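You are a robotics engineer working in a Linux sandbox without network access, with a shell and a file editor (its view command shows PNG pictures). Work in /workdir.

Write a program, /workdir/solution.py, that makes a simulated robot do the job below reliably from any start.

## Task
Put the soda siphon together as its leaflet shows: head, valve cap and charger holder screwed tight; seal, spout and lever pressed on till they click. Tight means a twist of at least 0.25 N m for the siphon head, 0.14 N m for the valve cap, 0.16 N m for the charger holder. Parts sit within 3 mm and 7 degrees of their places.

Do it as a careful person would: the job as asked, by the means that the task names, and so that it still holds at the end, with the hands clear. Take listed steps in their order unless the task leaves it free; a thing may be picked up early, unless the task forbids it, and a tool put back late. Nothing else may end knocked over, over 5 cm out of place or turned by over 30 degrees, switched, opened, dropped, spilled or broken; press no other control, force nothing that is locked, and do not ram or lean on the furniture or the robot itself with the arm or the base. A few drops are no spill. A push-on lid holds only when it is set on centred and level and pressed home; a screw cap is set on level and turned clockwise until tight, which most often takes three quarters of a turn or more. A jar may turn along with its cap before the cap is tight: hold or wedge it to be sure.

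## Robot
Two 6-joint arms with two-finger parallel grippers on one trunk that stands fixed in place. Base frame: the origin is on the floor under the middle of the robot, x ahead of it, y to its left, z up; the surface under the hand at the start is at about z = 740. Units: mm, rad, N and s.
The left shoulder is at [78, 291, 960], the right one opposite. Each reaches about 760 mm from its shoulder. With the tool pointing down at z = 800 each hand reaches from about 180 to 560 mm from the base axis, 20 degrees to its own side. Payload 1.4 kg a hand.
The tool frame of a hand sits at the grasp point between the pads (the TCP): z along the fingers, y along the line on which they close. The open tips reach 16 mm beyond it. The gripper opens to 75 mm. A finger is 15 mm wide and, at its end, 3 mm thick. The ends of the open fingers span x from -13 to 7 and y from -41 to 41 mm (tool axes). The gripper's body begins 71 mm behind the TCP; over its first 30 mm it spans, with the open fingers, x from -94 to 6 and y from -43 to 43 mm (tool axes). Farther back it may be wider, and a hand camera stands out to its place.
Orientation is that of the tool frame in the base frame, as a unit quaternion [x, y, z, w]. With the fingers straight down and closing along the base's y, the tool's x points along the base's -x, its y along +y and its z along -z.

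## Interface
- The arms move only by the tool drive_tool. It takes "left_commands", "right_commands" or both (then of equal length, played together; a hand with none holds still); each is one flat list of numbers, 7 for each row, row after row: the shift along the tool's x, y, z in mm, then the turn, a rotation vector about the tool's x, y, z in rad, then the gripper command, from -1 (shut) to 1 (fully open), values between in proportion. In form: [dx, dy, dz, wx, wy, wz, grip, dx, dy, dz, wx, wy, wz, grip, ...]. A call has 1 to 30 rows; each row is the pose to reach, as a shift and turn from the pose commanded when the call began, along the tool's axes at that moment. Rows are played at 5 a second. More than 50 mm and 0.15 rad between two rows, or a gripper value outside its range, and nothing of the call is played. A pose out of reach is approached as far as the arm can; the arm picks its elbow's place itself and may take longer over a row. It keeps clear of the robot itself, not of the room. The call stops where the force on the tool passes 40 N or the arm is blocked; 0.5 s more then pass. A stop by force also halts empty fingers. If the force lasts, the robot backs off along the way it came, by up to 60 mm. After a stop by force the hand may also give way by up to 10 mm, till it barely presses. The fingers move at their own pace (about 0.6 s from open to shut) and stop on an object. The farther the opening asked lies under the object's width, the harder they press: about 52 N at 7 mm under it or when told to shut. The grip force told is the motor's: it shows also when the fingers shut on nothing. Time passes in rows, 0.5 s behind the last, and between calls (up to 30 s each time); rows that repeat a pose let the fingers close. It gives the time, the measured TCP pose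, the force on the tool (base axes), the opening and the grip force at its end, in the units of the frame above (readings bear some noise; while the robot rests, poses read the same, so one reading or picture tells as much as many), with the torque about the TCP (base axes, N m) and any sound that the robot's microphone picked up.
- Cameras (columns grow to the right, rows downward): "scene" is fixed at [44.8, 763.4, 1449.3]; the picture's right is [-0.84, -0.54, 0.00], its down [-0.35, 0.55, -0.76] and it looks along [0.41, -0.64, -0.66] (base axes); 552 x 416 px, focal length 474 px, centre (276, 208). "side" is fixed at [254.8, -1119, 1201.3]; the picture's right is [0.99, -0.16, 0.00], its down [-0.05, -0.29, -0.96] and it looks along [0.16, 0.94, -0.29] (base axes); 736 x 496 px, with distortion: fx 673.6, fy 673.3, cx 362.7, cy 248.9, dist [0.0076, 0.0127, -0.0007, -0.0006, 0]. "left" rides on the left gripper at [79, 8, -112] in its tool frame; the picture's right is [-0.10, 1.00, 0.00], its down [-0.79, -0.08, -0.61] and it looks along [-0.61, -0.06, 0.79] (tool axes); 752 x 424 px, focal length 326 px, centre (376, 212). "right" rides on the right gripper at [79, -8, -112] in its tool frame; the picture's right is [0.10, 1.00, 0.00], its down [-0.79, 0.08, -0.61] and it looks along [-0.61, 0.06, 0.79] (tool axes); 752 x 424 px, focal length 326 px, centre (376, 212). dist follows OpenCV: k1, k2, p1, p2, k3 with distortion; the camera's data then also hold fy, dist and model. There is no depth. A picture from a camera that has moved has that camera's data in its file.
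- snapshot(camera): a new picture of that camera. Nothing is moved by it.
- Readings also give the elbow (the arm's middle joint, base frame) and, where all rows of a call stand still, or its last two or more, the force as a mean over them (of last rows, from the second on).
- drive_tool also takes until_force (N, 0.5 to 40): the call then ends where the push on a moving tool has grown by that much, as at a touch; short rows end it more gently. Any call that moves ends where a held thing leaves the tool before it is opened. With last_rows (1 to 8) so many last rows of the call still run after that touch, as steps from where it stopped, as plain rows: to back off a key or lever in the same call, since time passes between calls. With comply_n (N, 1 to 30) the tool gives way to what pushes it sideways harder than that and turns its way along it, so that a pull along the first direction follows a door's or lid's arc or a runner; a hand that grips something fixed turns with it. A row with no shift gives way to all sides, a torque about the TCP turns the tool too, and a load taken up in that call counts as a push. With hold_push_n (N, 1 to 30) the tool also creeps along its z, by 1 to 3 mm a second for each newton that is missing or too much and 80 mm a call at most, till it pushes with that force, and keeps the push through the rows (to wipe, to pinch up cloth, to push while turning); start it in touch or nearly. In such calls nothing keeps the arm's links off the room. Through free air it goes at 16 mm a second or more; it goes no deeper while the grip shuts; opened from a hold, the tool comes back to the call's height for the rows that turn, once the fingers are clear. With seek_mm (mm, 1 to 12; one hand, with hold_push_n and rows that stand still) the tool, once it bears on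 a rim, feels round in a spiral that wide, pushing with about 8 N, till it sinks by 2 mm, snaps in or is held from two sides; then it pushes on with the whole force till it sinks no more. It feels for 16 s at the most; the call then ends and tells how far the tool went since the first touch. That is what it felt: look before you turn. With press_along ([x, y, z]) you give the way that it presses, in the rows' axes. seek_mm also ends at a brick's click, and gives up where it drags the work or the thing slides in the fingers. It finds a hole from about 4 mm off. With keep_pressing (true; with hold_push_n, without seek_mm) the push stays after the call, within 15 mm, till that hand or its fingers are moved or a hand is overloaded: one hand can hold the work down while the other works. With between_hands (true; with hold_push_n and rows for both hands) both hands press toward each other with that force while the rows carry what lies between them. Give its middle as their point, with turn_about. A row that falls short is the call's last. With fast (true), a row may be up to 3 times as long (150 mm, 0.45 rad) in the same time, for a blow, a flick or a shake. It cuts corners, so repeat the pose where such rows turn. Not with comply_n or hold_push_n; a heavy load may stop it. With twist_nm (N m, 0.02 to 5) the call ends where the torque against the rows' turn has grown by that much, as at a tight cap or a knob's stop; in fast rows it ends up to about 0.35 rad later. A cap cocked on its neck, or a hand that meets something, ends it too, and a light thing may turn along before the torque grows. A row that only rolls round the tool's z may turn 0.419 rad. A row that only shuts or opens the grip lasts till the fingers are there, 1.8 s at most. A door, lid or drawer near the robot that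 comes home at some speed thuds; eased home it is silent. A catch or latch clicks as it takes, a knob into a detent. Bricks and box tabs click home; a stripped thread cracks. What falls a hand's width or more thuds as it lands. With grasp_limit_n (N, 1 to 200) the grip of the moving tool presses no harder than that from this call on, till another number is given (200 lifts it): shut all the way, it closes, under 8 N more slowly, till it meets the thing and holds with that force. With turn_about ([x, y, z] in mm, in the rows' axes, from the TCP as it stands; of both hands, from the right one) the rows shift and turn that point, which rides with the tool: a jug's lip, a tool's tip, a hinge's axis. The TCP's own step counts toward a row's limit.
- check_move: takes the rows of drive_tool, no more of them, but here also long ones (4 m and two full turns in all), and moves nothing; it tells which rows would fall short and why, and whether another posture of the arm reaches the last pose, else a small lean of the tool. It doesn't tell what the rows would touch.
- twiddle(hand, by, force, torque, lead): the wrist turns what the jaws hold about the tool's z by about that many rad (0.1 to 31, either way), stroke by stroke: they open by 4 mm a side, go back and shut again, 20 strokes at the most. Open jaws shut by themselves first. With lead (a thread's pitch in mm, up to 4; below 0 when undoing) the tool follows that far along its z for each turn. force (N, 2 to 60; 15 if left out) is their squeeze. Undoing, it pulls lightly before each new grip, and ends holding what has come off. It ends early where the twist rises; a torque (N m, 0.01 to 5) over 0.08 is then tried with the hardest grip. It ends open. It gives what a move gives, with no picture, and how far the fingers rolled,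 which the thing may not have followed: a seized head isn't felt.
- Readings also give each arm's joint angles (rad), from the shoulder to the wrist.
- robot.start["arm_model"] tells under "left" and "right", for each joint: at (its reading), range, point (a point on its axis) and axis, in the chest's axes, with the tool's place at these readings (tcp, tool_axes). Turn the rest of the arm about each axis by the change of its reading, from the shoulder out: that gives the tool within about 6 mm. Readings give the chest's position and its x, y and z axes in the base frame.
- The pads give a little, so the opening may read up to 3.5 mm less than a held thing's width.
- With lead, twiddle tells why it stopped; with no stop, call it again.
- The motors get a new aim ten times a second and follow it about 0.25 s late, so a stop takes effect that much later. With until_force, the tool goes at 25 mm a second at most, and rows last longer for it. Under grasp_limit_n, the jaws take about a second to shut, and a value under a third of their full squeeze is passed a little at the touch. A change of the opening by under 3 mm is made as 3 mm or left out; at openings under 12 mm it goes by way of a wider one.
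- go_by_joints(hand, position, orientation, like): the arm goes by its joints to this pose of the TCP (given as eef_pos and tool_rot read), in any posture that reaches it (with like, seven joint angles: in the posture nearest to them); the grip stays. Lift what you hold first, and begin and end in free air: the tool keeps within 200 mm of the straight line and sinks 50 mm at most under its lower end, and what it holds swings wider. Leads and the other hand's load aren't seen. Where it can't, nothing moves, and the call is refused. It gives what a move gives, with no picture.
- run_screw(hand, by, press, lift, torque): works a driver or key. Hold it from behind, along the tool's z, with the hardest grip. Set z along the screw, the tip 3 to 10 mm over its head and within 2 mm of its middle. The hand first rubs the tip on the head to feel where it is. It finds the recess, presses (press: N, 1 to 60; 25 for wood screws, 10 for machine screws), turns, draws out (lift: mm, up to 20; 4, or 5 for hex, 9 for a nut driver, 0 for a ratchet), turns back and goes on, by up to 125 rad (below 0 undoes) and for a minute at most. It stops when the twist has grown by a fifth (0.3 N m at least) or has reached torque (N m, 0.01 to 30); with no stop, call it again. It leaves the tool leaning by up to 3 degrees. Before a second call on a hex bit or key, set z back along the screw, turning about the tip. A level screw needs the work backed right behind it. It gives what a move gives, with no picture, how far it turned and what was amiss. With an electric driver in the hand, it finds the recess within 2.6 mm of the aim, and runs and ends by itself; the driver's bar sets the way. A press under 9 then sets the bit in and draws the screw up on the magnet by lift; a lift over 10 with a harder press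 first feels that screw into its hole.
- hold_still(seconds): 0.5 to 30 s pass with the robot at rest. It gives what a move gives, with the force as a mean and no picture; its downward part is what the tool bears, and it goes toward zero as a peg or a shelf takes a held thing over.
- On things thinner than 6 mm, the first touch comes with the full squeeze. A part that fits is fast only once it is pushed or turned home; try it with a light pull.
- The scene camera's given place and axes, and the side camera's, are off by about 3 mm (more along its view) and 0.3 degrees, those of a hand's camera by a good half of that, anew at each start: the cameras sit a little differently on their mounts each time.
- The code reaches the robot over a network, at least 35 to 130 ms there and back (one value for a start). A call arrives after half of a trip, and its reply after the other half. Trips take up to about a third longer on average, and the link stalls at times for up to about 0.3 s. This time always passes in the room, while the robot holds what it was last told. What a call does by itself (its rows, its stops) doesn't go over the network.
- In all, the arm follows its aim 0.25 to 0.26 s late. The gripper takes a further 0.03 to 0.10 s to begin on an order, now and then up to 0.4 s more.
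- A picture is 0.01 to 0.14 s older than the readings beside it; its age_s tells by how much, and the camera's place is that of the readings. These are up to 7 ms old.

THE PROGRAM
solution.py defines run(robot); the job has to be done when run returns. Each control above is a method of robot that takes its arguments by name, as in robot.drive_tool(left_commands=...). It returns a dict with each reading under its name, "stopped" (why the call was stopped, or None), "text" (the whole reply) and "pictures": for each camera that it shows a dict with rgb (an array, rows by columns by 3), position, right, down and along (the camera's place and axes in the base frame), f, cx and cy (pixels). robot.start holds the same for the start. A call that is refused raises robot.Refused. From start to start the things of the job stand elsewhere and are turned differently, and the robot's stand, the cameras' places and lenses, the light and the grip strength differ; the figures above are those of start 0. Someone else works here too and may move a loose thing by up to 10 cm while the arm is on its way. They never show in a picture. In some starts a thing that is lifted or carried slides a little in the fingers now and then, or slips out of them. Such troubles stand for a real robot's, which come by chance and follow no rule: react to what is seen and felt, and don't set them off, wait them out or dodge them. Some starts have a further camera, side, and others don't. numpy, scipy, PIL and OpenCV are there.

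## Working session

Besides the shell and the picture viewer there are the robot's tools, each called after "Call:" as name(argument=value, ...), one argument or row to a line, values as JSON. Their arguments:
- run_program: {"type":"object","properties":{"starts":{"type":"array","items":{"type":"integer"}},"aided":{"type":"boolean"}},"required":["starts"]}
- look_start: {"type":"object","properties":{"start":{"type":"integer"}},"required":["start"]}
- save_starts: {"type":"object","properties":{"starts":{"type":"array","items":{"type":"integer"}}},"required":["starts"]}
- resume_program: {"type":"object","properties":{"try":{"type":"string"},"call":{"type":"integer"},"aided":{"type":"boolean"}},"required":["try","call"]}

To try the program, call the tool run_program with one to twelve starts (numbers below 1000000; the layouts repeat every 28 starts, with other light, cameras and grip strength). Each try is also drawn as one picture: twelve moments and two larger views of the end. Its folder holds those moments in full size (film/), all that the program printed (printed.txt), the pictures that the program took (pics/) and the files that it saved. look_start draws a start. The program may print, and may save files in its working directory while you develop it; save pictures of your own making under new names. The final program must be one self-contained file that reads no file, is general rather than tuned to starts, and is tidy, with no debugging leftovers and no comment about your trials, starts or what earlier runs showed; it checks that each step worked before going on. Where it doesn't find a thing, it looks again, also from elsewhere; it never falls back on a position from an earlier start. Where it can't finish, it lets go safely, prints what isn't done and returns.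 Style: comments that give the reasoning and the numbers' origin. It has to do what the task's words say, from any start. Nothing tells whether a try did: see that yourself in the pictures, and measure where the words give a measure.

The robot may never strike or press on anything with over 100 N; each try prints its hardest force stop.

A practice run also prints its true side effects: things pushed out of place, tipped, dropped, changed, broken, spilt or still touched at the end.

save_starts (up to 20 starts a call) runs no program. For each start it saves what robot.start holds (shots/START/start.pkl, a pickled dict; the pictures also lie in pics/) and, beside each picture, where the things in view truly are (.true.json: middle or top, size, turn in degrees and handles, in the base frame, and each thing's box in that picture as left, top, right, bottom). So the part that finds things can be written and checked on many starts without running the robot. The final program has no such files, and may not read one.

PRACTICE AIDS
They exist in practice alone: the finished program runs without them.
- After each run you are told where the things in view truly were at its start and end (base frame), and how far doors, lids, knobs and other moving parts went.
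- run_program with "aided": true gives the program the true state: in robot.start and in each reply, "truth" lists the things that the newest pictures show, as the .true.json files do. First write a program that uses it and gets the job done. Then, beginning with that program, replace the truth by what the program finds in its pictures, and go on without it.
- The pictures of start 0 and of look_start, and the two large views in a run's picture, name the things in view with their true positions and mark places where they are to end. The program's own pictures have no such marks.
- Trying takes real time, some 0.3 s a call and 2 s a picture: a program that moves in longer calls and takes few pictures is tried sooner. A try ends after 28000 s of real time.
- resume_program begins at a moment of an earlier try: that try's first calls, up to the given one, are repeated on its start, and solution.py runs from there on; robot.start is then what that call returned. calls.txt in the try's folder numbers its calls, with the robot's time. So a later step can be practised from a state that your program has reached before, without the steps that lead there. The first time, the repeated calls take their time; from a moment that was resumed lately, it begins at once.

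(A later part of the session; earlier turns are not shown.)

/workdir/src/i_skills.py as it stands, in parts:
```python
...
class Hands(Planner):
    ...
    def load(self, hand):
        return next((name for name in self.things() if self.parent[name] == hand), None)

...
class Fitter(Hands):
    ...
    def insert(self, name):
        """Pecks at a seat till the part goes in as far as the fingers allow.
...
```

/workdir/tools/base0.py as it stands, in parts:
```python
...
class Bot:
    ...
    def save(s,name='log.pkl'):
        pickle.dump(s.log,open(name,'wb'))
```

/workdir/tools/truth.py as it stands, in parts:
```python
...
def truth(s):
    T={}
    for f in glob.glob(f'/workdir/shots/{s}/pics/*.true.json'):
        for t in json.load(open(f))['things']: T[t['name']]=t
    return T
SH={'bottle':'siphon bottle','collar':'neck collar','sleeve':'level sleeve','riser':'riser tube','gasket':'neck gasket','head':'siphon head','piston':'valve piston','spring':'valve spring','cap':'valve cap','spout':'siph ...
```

Call:
run_program(
  starts=[2859,2863,2864,2866,2840,2841,2842,2843,2844,2845],
  aided=true,
)

```text
start 2859: the program ran to its end; ended at 597 s after 188 calls; force stops 0; side effects: none; picture: runs/041_start2859/film.png
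truly, at the start (base frame, mm): siphon bottle middle [605.0, 203.0, 832.0], turned 122.0 degrees; neck collar middle [450.0, 470.0, 744.0], turned 38.0 degrees; level sleeve middle [373.0, 455.0, 769.0], turned 174.0 degrees; riser tube middle [426.0, 222.0, 750.0], turned -44.0 degrees; neck gasket middle [667.0, 449.0, 743.0], turned 153.0 degrees; valve piston middle [700.0, 101.0, 758.0], turned -125.0 degrees; valve spring middle [317.0, 50.0, 746.0], turned 180.0 degrees; gas charger middle [317.0, 111.0, 772.0], turned 67.0 degrees; siphon head middle [472.0, 85.0, 771.0], turned 66.0 degrees; valve cap middle [506.0, -65.0, 747.0], turned 46.0 degrees; inlet seal middle [306.0, 194.0, 745.0], turned 24.0 degrees; charger holder middle [663.0, -96.0, 756.0], turned 49.0 degrees; siphon spout middle [375.0, 5.0, 747.0], turned -75.0 degrees; siphon lever middle [418.0, -119.0, 749.0], turned 104.0 degrees
truly, at the end (base frame, mm): siphon bottle middle [605.0, 203.0, 832.0], turned 122.0 degrees; neck collar middle [450.0, 470.0, 744.0], turned 38.0 degrees; level sleeve middle [373.0, 455.0, 769.0], turned 174.0 degrees; riser tube middle [426.0, 222.0, 750.0], turned -44.0 degrees; neck gasket middle [667.0, 449.0, 743.0], turned 153.0 degrees; valve piston middle [700.0, 101.0, 758.0], turned -125.0 degrees; valve spring middle [317.0, 50.0, 746.0], turned 180.0 degrees; gas charger middle [317.0, 111.0, 772.0], turned 67.0 degrees; siphon head middle [472.0, 85.0, 771.0], turned 66.0 degrees; valve cap middle [506.0, -65.0, 747.0], turned 46.0 degrees; inlet seal middle [306.0, 194.0, 745.0], turned 24.0 degrees; charger holder middle [663.0, -96.0, 756.0], turned 49.0 degrees; siphon spout middle [375.0, 5.0, 747.0], turned -75.0 degrees; siphon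 lever middle [418.0, -119.0, 749.0], turned 104.0 degrees; draining block middle [576.0, 390.0, 759.0], turned -90.0 degrees
Setback: the sleeve is nowhere to be seen.
Setback: the sleeve is nowhere to be seen.
Setback: the sleeve is nowhere to be seen.
Setback: the sleeve is nowhere to be seen.
Setback: the sleeve is nowhere to be seen.
Setback: the sleeve is nowhere to be seen.
Setback: the sleeve is nowhere to be seen.
EXC Trouble('too many setbacks') ['run:2386', 'run:2412', 'attempt:2292']

start 2863: the program ran to its end; ended at 79 s after 32 calls; force stops 0; side effects: none; picture: runs/041_start2863/film.png
truly, at the start (base frame, mm): siphon bottle middle [643.0, 29.0, 832.0], turned 132.0 degrees; neck collar middle [376.0, 61.0, 744.0], turned 157.0 degrees; level sleeve middle [556.0, 201.0, 769.0], turned -173.0 degrees; riser tube middle [726.0, 267.0, 750.0], turned -171.0 degrees; neck gasket middle [515.0, 143.0, 743.0], turned -72.0 degrees; valve piston middle [559.0, -116.0, 758.0], turned 28.0 degrees; valve spring middle [466.0, 31.0, 746.0], turned -95.0 degrees; gas charger middle [740.0, -99.0, 772.0], turned -72.0 degrees; siphon head middle [654.0, -147.0, 771.0], turned 66.0 degrees; valve cap middle [479.0, -272.0, 747.0], turned 60.0 degrees; inlet seal middle [514.0, 30.0, 745.0], turned -95.0 degrees; charger holder middle [555.0, -330.0, 756.0], turned 122.0 degrees; siphon spout middle [491.0, -111.0, 747.0], turned -122.0 degrees; siphon lever middle [401.0, -140.0, 749.0], turned 82.0 degrees; draining block middle [626.0, 240.0, 759.0], turned -90.0 degrees
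truly, at the end (base frame, mm): siphon bottle middle [643.0, 29.0, 832.0], turned 132.0 degrees; neck collar middle [376.0, 61.0, 744.0], turned 157.0 degrees; level sleeve middle [556.0, 201.0, 769.0], turned -173.0 degrees; riser tube middle [726.0, 267.0, 750.0], turned -171.0 degrees; neck gasket middle [515.0, 143.0, 743.0], turned -72.0 degrees; valve piston middle [559.0, -116.0, 758.0], turned 28.0 degrees; valve spring middle [466.0, 31.0, 746.0], turned -95.0 degrees; gas charger middle [740.0, -99.0, 772.0], turned -72.0 degrees; siphon head middle [654.0, -147.0, 771.0], turned 66.0 degrees; valve cap middle [479.0, -272.0, 747.0], turned 60.0 degrees; inlet seal middle [514.0, 30.0, 745.0], turned -95.0 degrees; charger holder middle [555.0, -330.0, 756.0], turned 122.0 degrees; siphon spout middle [491.0, -111.0, 747.0], turned -122.0 degrees; siphon lever middle [401.0, -140.0, 749.0], turned 82.0 degrees; walnut fudge bar middle [526.0, 610.0, 748.0], turned 4.0 degrees
BAD [] leaflet [778. -19.] [] calls 32 edge 310

start 2864: the program ran to its end; ended at 626 s after 182 calls; force stops 0; side effects: none; picture: runs/041_start2864/film.png
truly, at the start (base frame, mm): siphon bottle middle [659.0, 134.0, 832.0], turned 110.0 degrees; neck collar middle [560.0, 85.0, 744.0], turned 50.0 degrees; level sleeve middle [577.0, -157.0, 769.0], turned 28.0 degrees; riser tube middle [665.0, -119.0, 750.0], turned -125.0 degrees; neck gasket middle [463.0, -137.0, 743.0], turned 51.0 degrees; valve piston middle [230.0, -365.0, 758.0], turned -103.0 degrees; valve spring middle [322.0, -273.0, 746.0], turned 75.0 degrees; gas charger middle [511.0, 34.0, 772.0], turned -83.0 degrees; siphon head middle [596.0, -257.0, 771.0], turned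 -145.0 degrees; valve cap middle [410.0, -356.0, 747.0], turned 65.0 degrees; inlet seal middle [511.0, -83.0, 745.0], turned 119.0 degrees; charger holder middle [347.0, -65.0, 756.0], turned 141.0 degrees; siphon spout middle [412.0, -8.0, 747.0], turned -139.0 degrees; siphon lever middle [213.0, -184.0, 749.0], turned 52.0 degrees
truly, at the end (base frame, mm): siphon bottle middle [659.0, 134.0, 832.0], turned 110.0 degrees; neck collar middle [560.0, 85.0, 744.0], turned 50.0 degrees; level sleeve middle [577.0, -157.0, 769.0], turned 28.0 degrees; riser tube middle [665.0, -119.0, 750.0], turned -125.0 degrees; neck gasket middle [463.0, -137.0, 743.0], turned 51.0 degrees; valve piston middle [230.0, -365.0, 758.0], turned -103.0 degrees; valve spring middle [322.0, -273.0, 746.0], turned 75.0 degrees; gas charger middle [511.0, 34.0, 772.0], turned -83.0 degrees; siphon head middle [596.0, -257.0, 771.0], turned -145.0 degrees; valve cap middle [410.0, -356.0, 747.0], turned 65.0 degrees; inlet seal middle [511.0, -83.0, 745.0], turned 119.0 degrees; charger holder middle [347.0, -65.0, 756.0], turned 141.0 degrees; siphon spout middle [412.0, -8.0, 747.0], turned -139.0 degrees; siphon lever middle [213.0, -184.0, 749.0], turned 52.0 degrees
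Setback: the lever is nowhere to be seen.
Setback: the lever is nowhere to be seen.
Setback: the lever is nowhere to be seen.
Setback: the lever is nowhere to be seen.
Setback: the lever is nowhere to be seen.
Setback: the lever is nowhere to be seen.
Setback: the lever is nowhere to be seen.
EXC Trouble('too many setbacks') ['run:2386', 'run:2412', 'attempt:2292']

start 2866: the program ran to its end; ended at 85 s after 33 calls; force stops 0; side effects: none; picture: runs/041_start2866/film.png
truly, at the start (base frame, mm): siphon bottle middle [591.0, 180.0, 832.0], turned -60.0 degrees; neck collar middle [651.0, 457.0, 744.0], turned 89.0 degrees; level sleeve middle [519.0, 344.0, 769.0], turned -169.0 degrees; riser tube middle [435.0, 190.0, 750.0], turned -43.0 degrees; neck gasket middle [473.0, 304.0, 743.0], turned 83.0 degrees; valve piston middle [368.0, 368.0, 758.0], turned 152.0 degrees; valve spring middle [388.0, -193.0, 746.0], turned 150.0 degrees; gas charger middle [335.0, 175.0, 772.0], turned -151.0 degrees; siphon head middle [610.0, -16.0, 771.0], turned 52.0 degrees; valve cap middle [515.0, -85.0, 747.0], turned -4.0 degrees; inlet seal middle [348.0, -33.0, 745.0], turned 135.0 degrees; charger holder middle [621.0, -160.0, 756.0], turned 120.0 degrees; siphon spout middle [442.0, 46.0, 747.0], turned -71.0 degrees; siphon lever middle [322.0, -121.0, 749.0], turned 96.0 degrees
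truly, at the end (base frame, mm): siphon bottle middle [591.0, 180.0, 832.0], turned -60.0 degrees; neck collar middle [651.0, 457.0, 744.0], turned 89.0 degrees; level sleeve middle [519.0, 344.0, 769.0], turned -169.0 degrees; riser tube middle [435.0, 190.0, 750.0], turned -43.0 degrees; neck gasket middle [473.0, 304.0, 743.0], turned 83.0 degrees; valve piston middle [368.0, 368.0, 758.0], turned 152.0 degrees; valve spring middle [388.0, -193.0, 746.0], turned 150.0 degrees; gas charger middle [335.0, 175.0, 772.0], turned -151.0 degrees; siphon head middle [610.0, -16.0, 771.0], turned 52.0 degrees; valve cap middle [515.0, -85.0, 747.0], turned -4.0 degrees; inlet seal middle [348.0, -33.0, 745.0], turned 135.0 degrees; charger holder middle [621.0, -160.0, 756.0], turned 120.0 degrees; siphon spout middle [442.0, 46.0, 747.0], turned -71.0 degrees; siphon lever middle [322.0, -121.0, 749.0], turned 96.0 degrees; draining block middle [576.0, 390.0, 759.0], turned -90.0 degrees
BAD [] leaflet [743. 180.] [[846.0, 180.0]] calls 33 edge 270

start 2840: the program ran to its end; ended at 127 s after 39 calls; force stops 0; side effects: none; picture: runs/041_start2840/film.png
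truly, at the start (base frame, mm): siphon bottle middle [609.0, 30.0, 832.0], turned 73.0 degrees; neck collar middle [386.0, 481.0, 744.0], turned -84.0 degrees; level sleeve middle [550.0, 260.0, 769.0], turned 123.0 degrees; riser tube middle [434.0, 83.0, 750.0], turned 68.0 degrees; neck gasket middle [449.0, 403.0, 743.0], turned -169.0 degrees; valve piston middle [656.0, -165.0, 758.0], turned -45.0 degrees; valve spring middle [457.0, 166.0, 746.0], turned 152.0 degrees; gas charger middle [511.0, 468.0, 772.0], turned 84.0 degrees; siphon head middle [325.0, 153.0, 771.0], turned 114.0 degrees; valve cap middle [453.0, 276.0, 747.0], turned -143.0 degrees; inlet seal middle [391.0, -210.0, 745.0], turned 87.0 degrees; charger holder middle [585.0, -155.0, 756.0], turned -3.0 degrees; siphon spout middle [460.0, -31.0, 747.0], turned -82.0 degrees; siphon lever middle [380.0, -104.0, 749.0], turned 108.0 degrees
truly, at the end (base frame, mm): siphon bottle middle [609.0, 30.0, 832.0], turned 73.0 degrees; neck collar middle [386.0, 481.0, 744.0], turned -84.0 degrees; level sleeve middle [550.0, 260.0, 769.0], turned 123.0 degrees; riser tube middle [434.0, 83.0, 750.0], turned 68.0 degrees; neck gasket middle [449.0, 403.0, 743.0], turned -169.0 degrees; valve piston middle [656.0, -165.0, 758.0], turned -45.0 degrees; valve spring middle [457.0, 166.0, 746.0], turned 152.0 degrees; gas charger middle [511.0, 468.0, 772.0], turned 84.0 degrees; siphon head middle [325.0, 153.0, 771.0], turned 114.0 degrees; valve cap middle [453.0, 276.0, 747.0], turned -143.0 degrees; inlet seal middle [391.0, -210.0, 745.0], turned 87.0 degrees; charger holder middle [585.0, -155.0, 756.0], turned -3.0 degrees; siphon spout middle [460.0, -31.0, 747.0], turned -82.0 degrees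; siphon lever middle [380.0, -104.0, 749.0], turned 108.0 degrees; draining block middle [576.0, 390.0, 759.0], turned -90.0 degrees
BAD [] leaflet [738.  98.] [[825.0, 101.0]] calls 39 edge 270

start 2841: the program ran to its end; ended at 1163 s after 264 calls; force stops 0; side effects: none; picture: runs/041_start2841/film.png
truly, at the start (base frame, mm): siphon bottle middle [512.0, -115.0, 832.0], turned -107.0 degrees; neck collar middle [464.0, 234.0, 744.0], turned 60.0 degrees; level sleeve middle [307.0, 373.0, 769.0], turned -75.0 degrees; riser tube middle [581.0, 161.0, 750.0], turned 3.0 degrees; neck gasket middle [382.0, 479.0, 743.0], turned -8.0 degrees; valve piston middle [363.0, -3.0, 758.0], turned 90.0 degrees; valve spring middle [386.0, -136.0, 746.0], turned -150.0 degrees; gas charger middle [380.0, 350.0, 772.0], turned -60.0 degrees; siphon head middle [265.0, 173.0, 771.0], turned -176.0 degrees; valve cap middle [355.0, -59.0, 747.0], turned 54.0 degrees; inlet seal middle [372.0, -220.0, 745.0], turned -72.0 degrees; charger holder middle [469.0, 143.0, 756.0], turned 107.0 degrees; siphon spout middle [226.0, 62.0, 747.0], turned -106.0 degrees; siphon lever middle [246.0, -66.0, 749.0], turned 100.0 degrees; draining block middle [476.0, 390.0, 759.0], turned -90.0 degrees
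truly, at the end (base frame, mm): siphon bottle middle [512.0, -115.0, 832.0], turned -107.0 degrees; neck collar middle [464.0, 234.0, 744.0], turned 60.0 degrees; level sleeve middle [307.0, 373.0, 769.0], turned -75.0 degrees; riser tube middle [581.0, 161.0, 750.0], turned 3.0 degrees; neck gasket middle [382.0, 479.0, 743.0], turned -8.0 degrees; valve piston middle [363.0, -3.0, 758.0], turned 90.0 degrees; valve spring middle [386.0, -136.0, 746.0], turned -150.0 degrees; gas charger middle [380.0, 350.0, 772.0], turned -60.0 degrees; siphon head middle [265.0, 173.0, 771.0], turned -176.0 degrees; valve cap middle [355.0, -59.0, 747.0], turned 54.0 degrees; inlet seal middle [372.0, -220.0, 745.0], turned -72.0 degrees; charger holder middle [469.0, 143.0, 756.0], turned 107.0 degrees; siphon spout middle [226.0, 62.0, 747.0], turned -106.0 degrees; siphon lever middle [246.0, -66.0, 749.0], turned 100.0 degrees; draining block middle [476.0, 390.0, 759.0], turned -90.0 degrees
Setback: the head is nowhere to be seen.
Setback: the head is nowhere to be seen.
Setback: the head is nowhere to be seen.
Setback: the head is nowhere to be seen.
Setback: the head is nowhere to be seen.
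Setback: the head is nowhere to be seen.
Setback: the head is nowhere to be seen.
EXC Trouble('too many setbacks') ['run:2386', 'run:2412', 'attempt:2292']

start 2842: the program ran to its end; ended at 1145 s after 247 calls; force stops 0; side effects: none; picture: runs/041_start2842/film.png
truly, at the start (base frame, mm): siphon bottle middle [524.0, 27.0, 832.0], turned 177.0 degrees; neck collar middle [266.0, 54.0, 744.0], turned 100.0 degrees; level sleeve middle [327.0, 254.0, 769.0], turned -139.0 degrees; riser tube middle [418.0, 202.0, 750.0], turned 179.0 degrees; neck gasket middle [348.0, 182.0, 743.0], turned -85.0 degrees; valve piston middle [603.0, 27.0, 758.0], turned 156.0 degrees; valve spring middle [437.0, 14.0, 746.0], turned 3.0 degrees; gas charger middle [362.0, 151.0, 751.0], turned 7.0 degrees; siphon head middle [520.0, -111.0, 771.0], turned -84.0 degrees; valve cap middle [607.0, -93.0, 747.0], turned -106.0 degrees; inlet seal middle [327.0, -2.0, 745.0], turned 0.0 degrees; charger holder middle [477.0, -335.0, 756.0], turned 94.0 degrees; siphon spout middle [309.0, -124.0, 747.0], turned -95.0 degrees; siphon lever middle [315.0, -241.0, 749.0], turned 82.0 degrees; draining block middle [526.0, 240.0, 759.0], turned -90.0 degrees; walnut fudge bar middle [426.0, 610.0, 748.0], turned 4.0 degrees
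truly, at the end (base frame, mm): siphon bottle middle [524.0, 27.0, 832.0], turned 177.0 degrees; neck collar middle [266.0, 54.0, 744.0], turned 100.0 degrees; level sleeve middle [327.0, 254.0, 769.0], turned -139.0 degrees; riser tube middle [418.0, 202.0, 750.0], turned 179.0 degrees; neck gasket middle [348.0, 182.0, 743.0], turned -85.0 degrees; valve piston middle [603.0, 27.0, 758.0], turned 156.0 degrees; valve spring middle [437.0, 14.0, 746.0], turned 3.0 degrees; gas charger middle [362.0, 151.0, 751.0], turned 7.0 degrees; siphon head middle [520.0, -111.0, 771.0], turned -84.0 degrees; valve cap middle [607.0, -93.0, 747.0], turned -106.0 degrees; inlet seal middle [327.0, -2.0, 745.0], turned 0.0 degrees; charger holder middle [477.0, -335.0, 756.0], turned 94.0 degrees; siphon spout middle [309.0, -124.0, 747.0], turned -95.0 degrees; siphon lever middle [315.0, -241.0, 749.0], turned 82.0 degrees; walnut fudge bar middle [426.0, 610.0, 748.0], turned 4.0 degrees; leaflet middle [780.0, -18.0, 873.0], turned -98.0 degrees
Setback: the charger is nowhere to be seen.
Setback: the head is nowhere to be seen.
Setback: the head is nowhere to be seen.
Setback: the head is nowhere to be seen.
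Setback: the head is nowhere to be seen.
Setback: the head is nowhere to be seen.
Setback: the head is nowhere to be seen.
EXC Trouble('too many setbacks') ['run:2386', 'run:2412', 'attempt:2292']

start 2843: the program ran to its end; ended at 156 s after 49 calls; force stops 0; side effects: none; picture: runs/041_start2843/film.png
truly, at the start (base frame, mm): siphon bottle middle [577.0, 164.0, 832.0], turned 42.0 degrees; neck collar middle [374.0, 511.0, 744.0], turned -135.0 degrees; level sleeve middle [674.0, 346.0, 769.0], turned 62.0 degrees; riser tube middle [391.0, 85.0, 750.0], turned -110.0 degrees; neck gasket middle [288.0, 177.0, 743.0], turned 6.0 degrees; valve piston middle [306.0, 306.0, 758.0], turned -24.0 degrees; valve spring middle [401.0, 267.0, 746.0], turned 61.0 degrees; gas charger middle [608.0, 340.0, 772.0], turned -55.0 degrees; siphon head middle [592.0, -219.0, 771.0], turned 82.0 degrees; valve cap middle [414.0, -259.0, 747.0], turned 129.0 degrees; inlet seal middle [453.0, -63.0, 745.0], turned 33.0 degrees; charger holder middle [551.0, -51.0, 756.0], turned -35.0 degrees; siphon spout middle [319.0, -12.0, 747.0], turned -65.0 degrees; siphon lever middle [287.0, -158.0, 749.0], turned 116.0 degrees; draining block middle [526.0, 340.0, 759.0], turned -90.0 degrees
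truly, at the end (base frame, mm): siphon bottle middle [577.0, 164.0, 832.0], turned 42.0 degrees; neck collar middle [374.0, 511.0, 744.0], turned -135.0 degrees; level sleeve middle [674.0, 346.0, 769.0], turned 62.0 degrees; riser tube middle [391.0, 85.0, 750.0], turned -110.0 degrees; neck gasket middle [288.0, 177.0, 743.0], turned 6.0 degrees; valve piston middle [306.0, 306.0, 758.0], turned -24.0 degrees; valve spring middle [401.0, 267.0, 746.0], turned 61.0 degrees; gas charger middle [608.0, 340.0, 772.0], turned -55.0 degrees; siphon head middle [592.0, -219.0, 771.0], turned 82.0 degrees; valve cap middle [414.0, -259.0, 747.0], turned 129.0 degrees; inlet seal middle [453.0, -63.0, 745.0], turned 33.0 degrees; charger holder middle [551.0, -51.0, 756.0], turned -35.0 degrees; siphon spout middle [319.0, -12.0, 747.0], turned -65.0 degrees; siphon lever middle [287.0, -158.0, 749.0], turned 116.0 degrees; draining block middle [526.0, 340.0, 759.0], turned -90.0 degrees; walnut fudge bar middle [426.0, 710.0, 748.0], turned 4.0 degrees
BAD ['spout 484.47717793548725'] leaflet [698.  53.] [[783.0, 77.0]] calls 49 edge 220

start 2844: the program ran to its end; ended at 128 s after 40 calls; force stops 0; side effects: none; picture: runs/041_start2844/film.png
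truly, at the start (base frame, mm): siphon bottle middle [601.0, 138.0, 832.0], turned -106.0 degrees; neck collar middle [447.0, 420.0, 744.0], turned 75.0 degrees; level sleeve middle [309.0, 470.0, 769.0], turned -70.0 degrees; riser tube middle [380.0, 287.0, 750.0], turned -95.0 degrees; neck gasket middle [360.0, 475.0, 743.0], turned 135.0 degrees; valve piston middle [263.0, -144.0, 758.0], turned -153.0 degrees; valve spring middle [504.0, 144.0, 746.0], turned 119.0 degrees; gas charger middle [268.0, 141.0, 772.0], turned 167.0 degrees; siphon head middle [412.0, 186.0, 771.0], turned 28.0 degrees; valve cap middle [559.0, -34.0, 747.0], turned -138.0 degrees; inlet seal middle [503.0, -218.0, 745.0], turned -108.0 degrees; charger holder middle [395.0, -146.0, 756.0], turned -168.0 degrees; siphon spout middle [330.0, 38.0, 747.0], turned -103.0 degrees; siphon lever middle [425.0, -35.0, 749.0], turned 52.0 degrees; draining block middle [526.0, 340.0, 759.0], turned -90.0 degrees
truly, at the end (base frame, mm): siphon bottle middle [601.0, 138.0, 832.0], turned -106.0 degrees; neck collar middle [447.0, 420.0, 744.0], turned 75.0 degrees; level sleeve middle [250.0, 420.0, 754.0], turned -48.0 degrees; riser tube middle [380.0, 287.0, 750.0], turned -95.0 degrees; neck gasket middle [360.0, 475.0, 743.0], turned 135.0 degrees; valve piston middle [263.0, -144.0, 758.0], turned -153.0 degrees; valve spring middle [504.0, 144.0, 746.0], turned 119.0 degrees; gas charger middle [268.0, 141.0, 772.0], turned 167.0 degrees; siphon head middle [412.0, 186.0, 771.0], turned 28.0 degrees; valve cap middle [559.0, -34.0, 747.0], turned -138.0 degrees; inlet seal middle [503.0, -218.0, 745.0], turned -108.0 degrees; charger holder middle [395.0, -146.0, 756.0],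 turned -168.0 degrees; siphon spout middle [330.0, 38.0, 747.0], turned -103.0 degrees; siphon lever middle [425.0, -35.0, 749.0], turned 52.0 degrees; draining block middle [526.0, 340.0, 759.0], turned -90.0 degrees; walnut fudge bar middle [426.0, 710.0, 748.0], turned 4.0 degrees
BAD [] leaflet [686.  89.] [[778.0, 87.0]] calls 40 edge 220

start 2845: the program ran to its end; ended at 83 s after 33 calls; force stops 0; side effects: none; picture: runs/041_start2845/film.png
truly, at the start (base frame, mm): siphon bottle middle [498.0, 81.0, 832.0], turned 15.0 degrees; neck collar middle [344.0, 177.0, 744.0], turned 17.0 degrees; level sleeve middle [631.0, 413.0, 769.0], turned 24.0 degrees; riser tube middle [587.0, 40.0, 750.0], turned -52.0 degrees; neck gasket middle [419.0, -79.0, 743.0], turned -120.0 degrees; valve piston middle [275.0, -289.0, 758.0], turned -9.0 degrees; valve spring middle [466.0, 159.0, 746.0], turned -75.0 degrees; gas charger middle [373.0, 258.0, 772.0], turned -22.0 degrees; siphon head middle [581.0, -105.0, 771.0], turned 152.0 degrees; valve cap middle [447.0, -22.0, 747.0], turned -85.0 degrees; inlet seal middle [473.0, -154.0, 745.0], turned 40.0 degrees; charger holder middle [458.0, -241.0, 756.0], turned 131.0 degrees; siphon spout middle [361.0, -71.0, 747.0], turned -91.0 degrees; siphon lever middle [334.0, -269.0, 749.0], turned 105.0 degrees; draining block middle [526.0, 290.0, 759.0], turned -90.0 degrees
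truly, at the end (base frame, mm): siphon bottle middle [498.0, 81.0, 832.0], turned 15.0 degrees; neck collar middle [344.0, 177.0, 744.0], turned 17.0 degrees; level sleeve middle [631.0, 413.0, 769.0], turned 24.0 degrees; riser tube middle [587.0, 40.0, 750.0], turned -52.0 degrees; neck gasket middle [419.0, -79.0, 743.0], turned -120.0 degrees; valve piston middle [275.0, -289.0, 758.0], turned -9.0 degrees; valve spring middle [466.0, 159.0, 746.0], turned -75.0 degrees; gas charger middle [373.0, 258.0, 772.0], turned -22.0 degrees; siphon head middle [581.0, -105.0, 771.0], turned 152.0 degrees; valve cap middle [447.0, -22.0, 747.0], turned -85.0 degrees; inlet seal middle [473.0, -154.0, 745.0], turned 40.0 degrees; charger holder middle [458.0, -241.0, 756.0], turned 131.0 degrees; siphon spout middle [361.0, -71.0, 747.0], turned -91.0 degrees; siphon lever middle [334.0, -269.0, 749.0], turned 105.0 degrees; draining block middle [526.0, 290.0, 759.0], turned -90.0 degrees; walnut fudge bar middle [426.0, 660.0, 748.0], turned 4.0 degrees
BAD [] leaflet [689. 146.] [[799.0, 135.0]] calls 33 edge 220
```

```bash
cd /workdir; sed -n '10,12p;40,42p;100,102p' /tmp/ps.txt; for s in 2859 2864 2841 2842 2843 2844; do echo == $s; grep -E '^(>>|!!)| look ' runs/041_start$s/log.txt | cut -c1-110 | awk '/ look /{n++; if(n<=12){printf "%s ", $1; next}} {print}' | head -14; done
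```

```text
08:30:34
Mem:            3984        1386        2408          13         415        2598
202/8 191/8 191/7 191/8 167/12 167/12 153/10 153/12 22/0 15/0 15/0 15/0 15/0 15/0 15/0 15/0 15/0 12/0 4/0 
08:35:35
Mem:            3984        2750        1047          13         414        1233
323/17 321/16 321/18 320/18 317/19 315/20 314/20 314/17 309/17 22/0 15/0 15/0 15/0 15/0 15/0 15/0 15/0 15/0 15/0 
08:45:37
Mem:            3984        1421        2433          13         357        2563
330/31 287/26 273/22 272/33 18/0 15/0 15/0 15/0 15/0 15/0 12/0 4/0 4/0 4/0 4/0 3/0 3/0 3/0 3/0 
== 2859
>> survey
#5 #7 #9 #11 #14 #17 #20 #22 #24 #26 #29 #32 >> inspect spring
  #37 look l seen hol cap lev 
  #41 look l seen cap lev 
>> inspect charger
  #43 look l seen hea hol cap 
  #46 look l seen hea ris sea cap lev pis 
>> recover
>> survey
  #50 look l seen col ris sea lev 
  #52 look l seen hea gas blo cap lev pis 
  #54 look l seen pis 
  #57 look l seen hea blo ris | MISSED cap
  #60 look l seen gas blo ris sea 
== 2864
>> survey
#4 #6 #8 #10 #13 #16 #19 #21 #23 #25 #28 #31 >> inspect piston
  #34 look r seen col gas ris sea cap 
  #39 look r seen hea cap 
>> recover
>> survey
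  #43 look l seen hea gas ris sea 
  #45 look l seen hea col gas blo hol sea cap 
  #47 look l seen hea blo ris 
  #49 look l seen col ris sea 
  #52 look l seen  
  #55 look r seen hea col gas blo ris sea cap 
  #57 look r seen blo 
  #59 look r seen gas blo ris hol sea cap pis 
== 2841
>> survey
#4 #6 #8 #10 #13 #16 #19 #21 #23 #25 #28 #31 >> inspect sleeve
  #35 look l seen blo | MISSED gas
  #39 look l seen col gas blo ris sea cap pis | MISSED hea
>> inspect head
  #42 look l seen col ris hol sea cap lev pis 
  #44 look l seen col blo ris hol cap pis 
>> inspect spout
  #48 look l seen  
  #51 look l seen sea cap lev 
>> recover
>> seek head
>> inspect head
  #53 look l seen col ris hol sea cap pis 
== 2842
>> survey
#6 #8 #10 #12 #15 #18 #21 #23 #25 #27 #30 #33 >> inspect head
  #37 look r seen sea cap pis 
  #40 look r seen hol cap 
>> inspect charger
  #43 look l seen gas hol 
  #47 look l seen gas blo ris 
>> recover
>> seek head
>> inspect head
  #50 look r seen hol cap 
  #53 look r seen col gas sea cap pis 
>> survey
  #57 look l seen col gas blo ris sea 
== 2843
>> survey
#5 #7 #9 #11 #14 #17 #20 #22 #24 #26 #29 #32 >> inspect piston
  #36 look l seen col 
  #41 look l seen gas blo ris hol cap lev 
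>> inspect spout
  #45 look r seen hol sea 
  #49 look r seen col ris pis 
== 2844
>> survey
#5 #7 #9 #11 #14 #17 #20 #22 #24 #26 #29 #32 >> inspect sleeve
  #36 look l seen col gas 
  #40 look l seen hea col gas blo ris 
```

```bash
cd /workdir; rm -f view/a.png; cat > tools/shm.py <<'EOF'
# shm.py RUN:n .. : overlays of whole pictures from several runs, two a row
import sys,glob
from PIL import Image
ns=sys.argv[1:]; W=Image.new('RGB',(752*2,424*((len(ns)+1)//2)))
for i,a in enumerate(ns):
    r,n=a.split(':'); d=glob.glob(f'/workdir/runs/{r}*')[0]; W.paste(Image.open(f'{d}/o{int(n):04d}.jpg').resize((752,424),Image.LANCZOS),(752*(i%2),424*(i//2)))
W.save('/workdir/view/a.png')
EOF
python tools/shm.py 041_start2841:39 041_start2841:42 041_start2842:37 041_start2842:40 041_start2843:45 041_start2843:49
```

```text
(no output)
```

View /workdir/view/a.png

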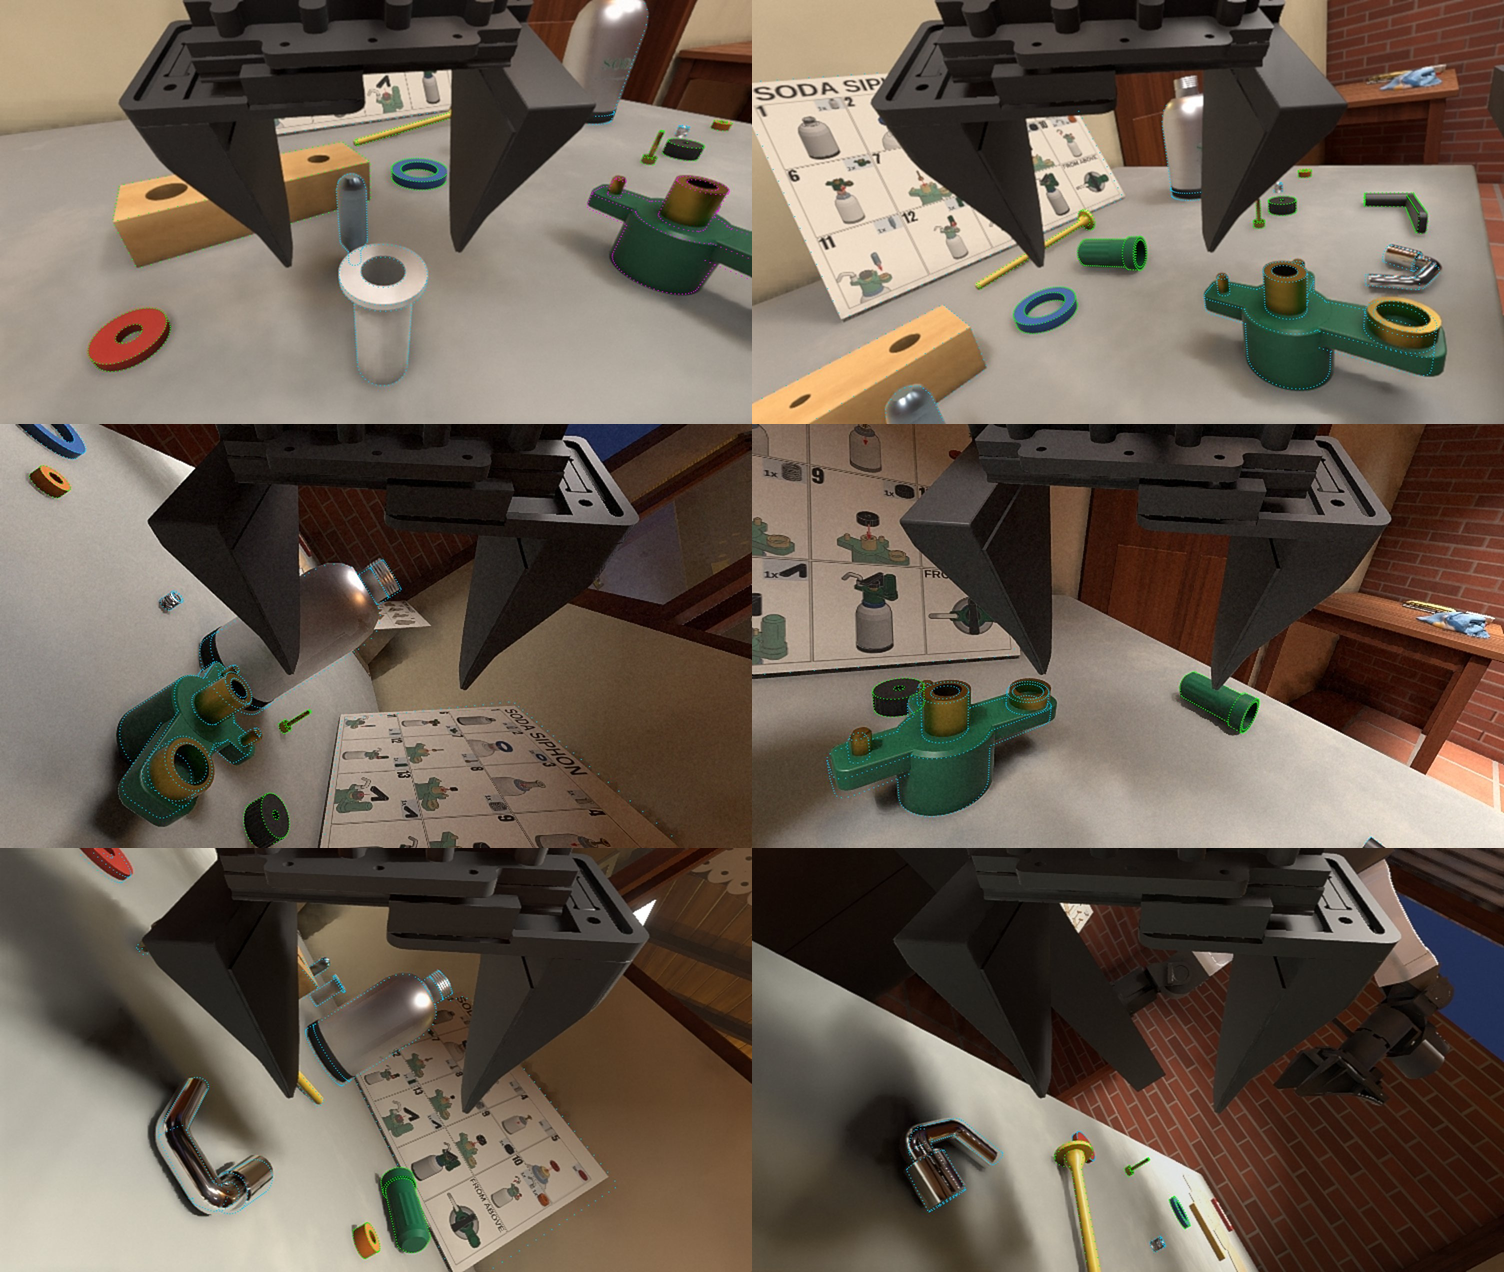

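```bash
cd /workdir; rm -f view/a.png; python tools/shm.py 041_start2859:5 041_start2859:17 041_start2864:19 041_start2864:28 041_start2844:36 041_start2844:40; sed -n '/inspect sleeve/,$p' runs/041_start2844/log.txt | cut -c1-190 | head
```

```text
>> inspect sleeve
  #34 117.2 drive l n17 [ 14.96  74.39 141.53  -0.23  -0.63  -0.79   1.  ]  -> [284.3, 505.0, 891.8] F [1.4, 0.4, 0.9] M [-0.03, 0.06, -0.03] w 75.1 0.0 
  #35 119.0 drive l n6 [ 76.64 -13.66  44.85  -0.16   0.22   0.03   1.  ]  -> [311.3, 479.0, 810.0] F [-1.3, 0.6, 0.9] M [0.01, 0.01, -0.02] w 75.1 0.0 
  #36 look l seen col gas 
  #37 123.1 drive l n13 [-33.42  -5.34 -58.67   0.43   0.24   0.78   1.  ]  -> [308.3, 475.2, 877.7] F [2.5, 0.0, -3.0] M [0.06, -0.02, 0.08] w 75.1 0.1 
  #38 126.1 drive l n12 [-34.1  -11.15 -67.67   0.34  -0.17   0.6    1.  ]  -> [316.4, 471.3, 954.0] F [1.9, 0.9, 0.2] M [0.01, 0.0, 0.04] w 75.1 0.2 
  #39 128.3 drive l n8 [ 84.79   9.77 111.04  -0.    -0.     0.     1.  ]  -> [314.5, 472.9, 814.3] F [0.4, 0.7, 2.1] M [-0.03, 0.05, 0.0] w 75.1 0.2 
  #40 look l seen hea col gas blo ris 
CHECKPOINT begun 40
```

View /workdir/view/a.png

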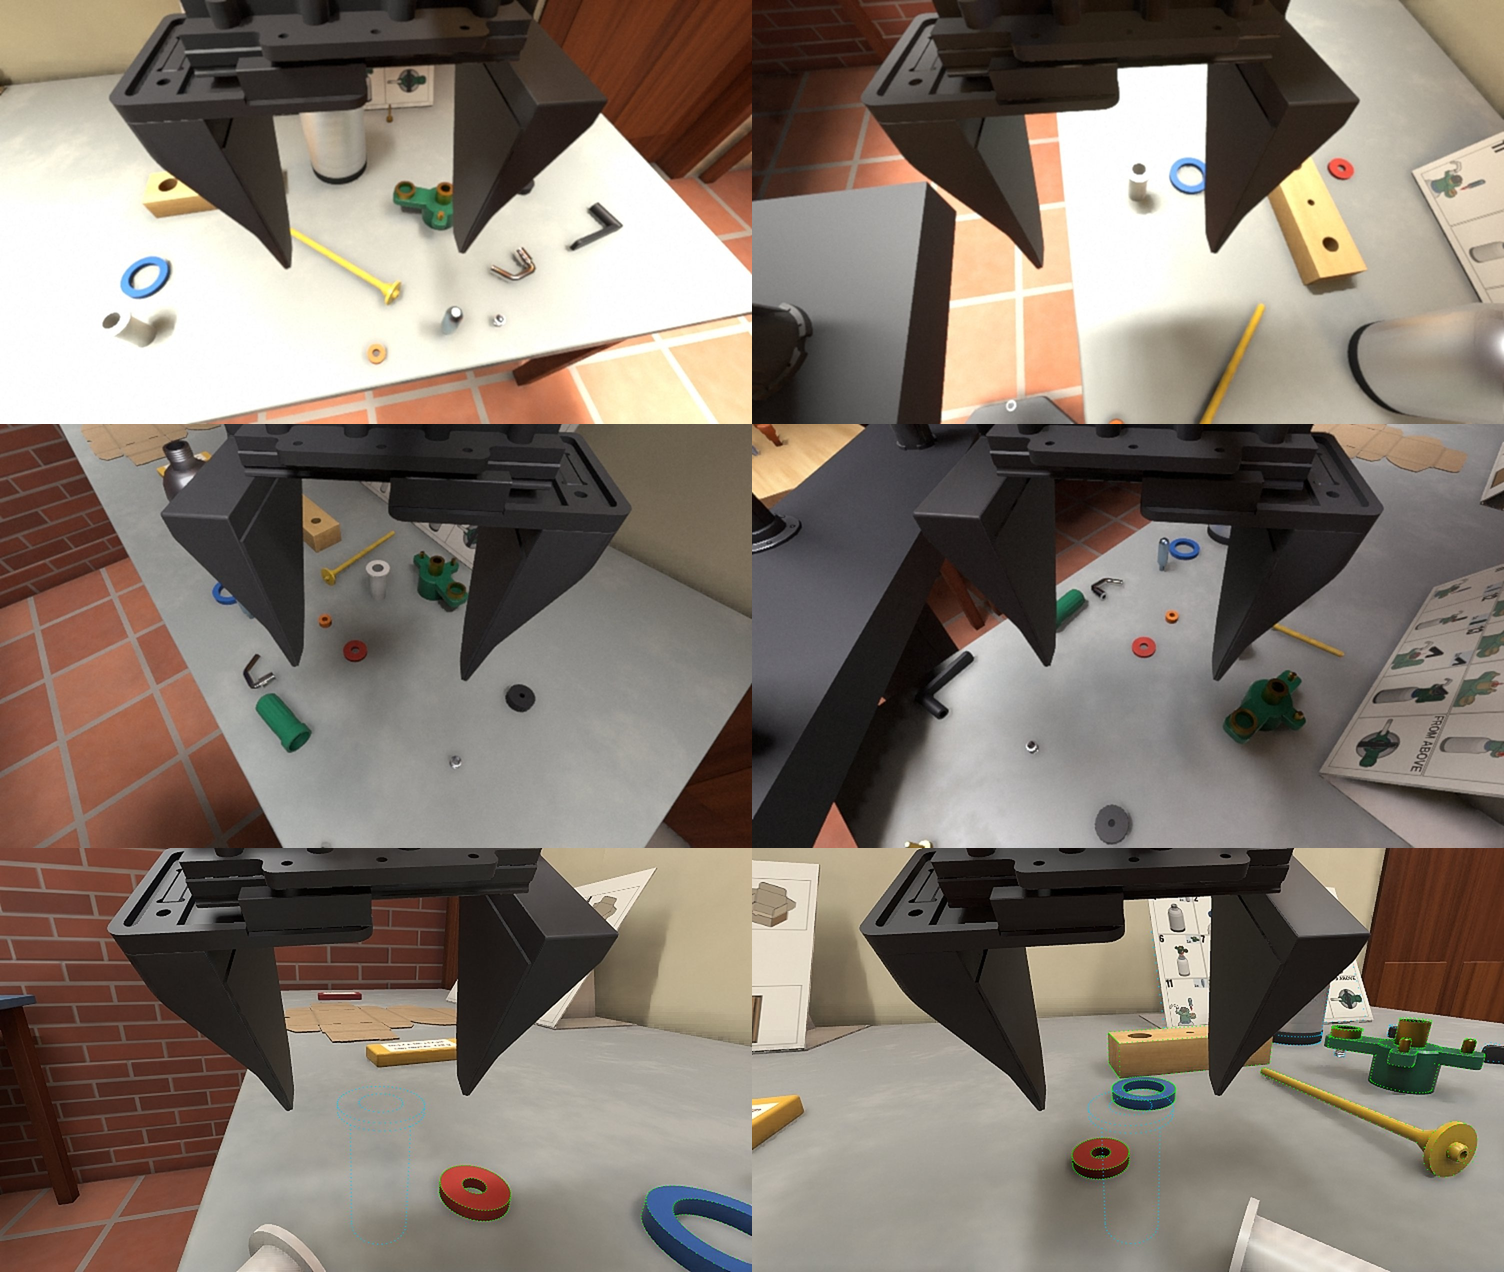

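```bash
cd /workdir; export OPENBLAS_NUM_THREADS=1; cat > /tmp/t.py <<'EOF'
import pickle,glob,numpy as np,sys
sys.path.insert(0,'tools'); from truth import *
for s in (2841,2842):
    t=truth(s%28); last=None
    for f in sorted(glob.glob(f'runs/041_start{s}/o*.pkl')):
        P=pickle.load(open(f,'rb'))[2]; bad={m:tuple(T[:2,3].round().astype(int).tolist()) for m,T in P.items() if m in SH and np.linalg.norm(T[:2,3]-t[SH[m]]['centre'][:2])>(110 if m=='riser' else 55)}
        if set(bad)!=last: print(s,f[-8:-4],bad); last=set(bad)
EOF
python /tmp/t.py; grep -E '^(>>|!!)' runs/041_start2841/log.txt | tr '\n' ' ' | cut -c1-600
```

```text
2841 0004 {}
2842 0006 {}
>> survey >> inspect sleeve >> inspect head >> inspect spout >> recover >> seek head >> inspect head >> survey >> inspect head !! seek the head is nowhere to be seen !! recover the head is nowhere to be seen >> recover >> seek head >> inspect head >> survey >> inspect head !! seek the head is nowhere to be seen !! recover the head is nowhere to be seen >> recover >> seek head >> inspect head >> survey >> inspect head !! seek the head is nowhere to be seen !! recover the head is nowhere to be seen >> recover >> seek head >> inspect head >> survey >> inspect head !! seek the head is nowhere to b
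```

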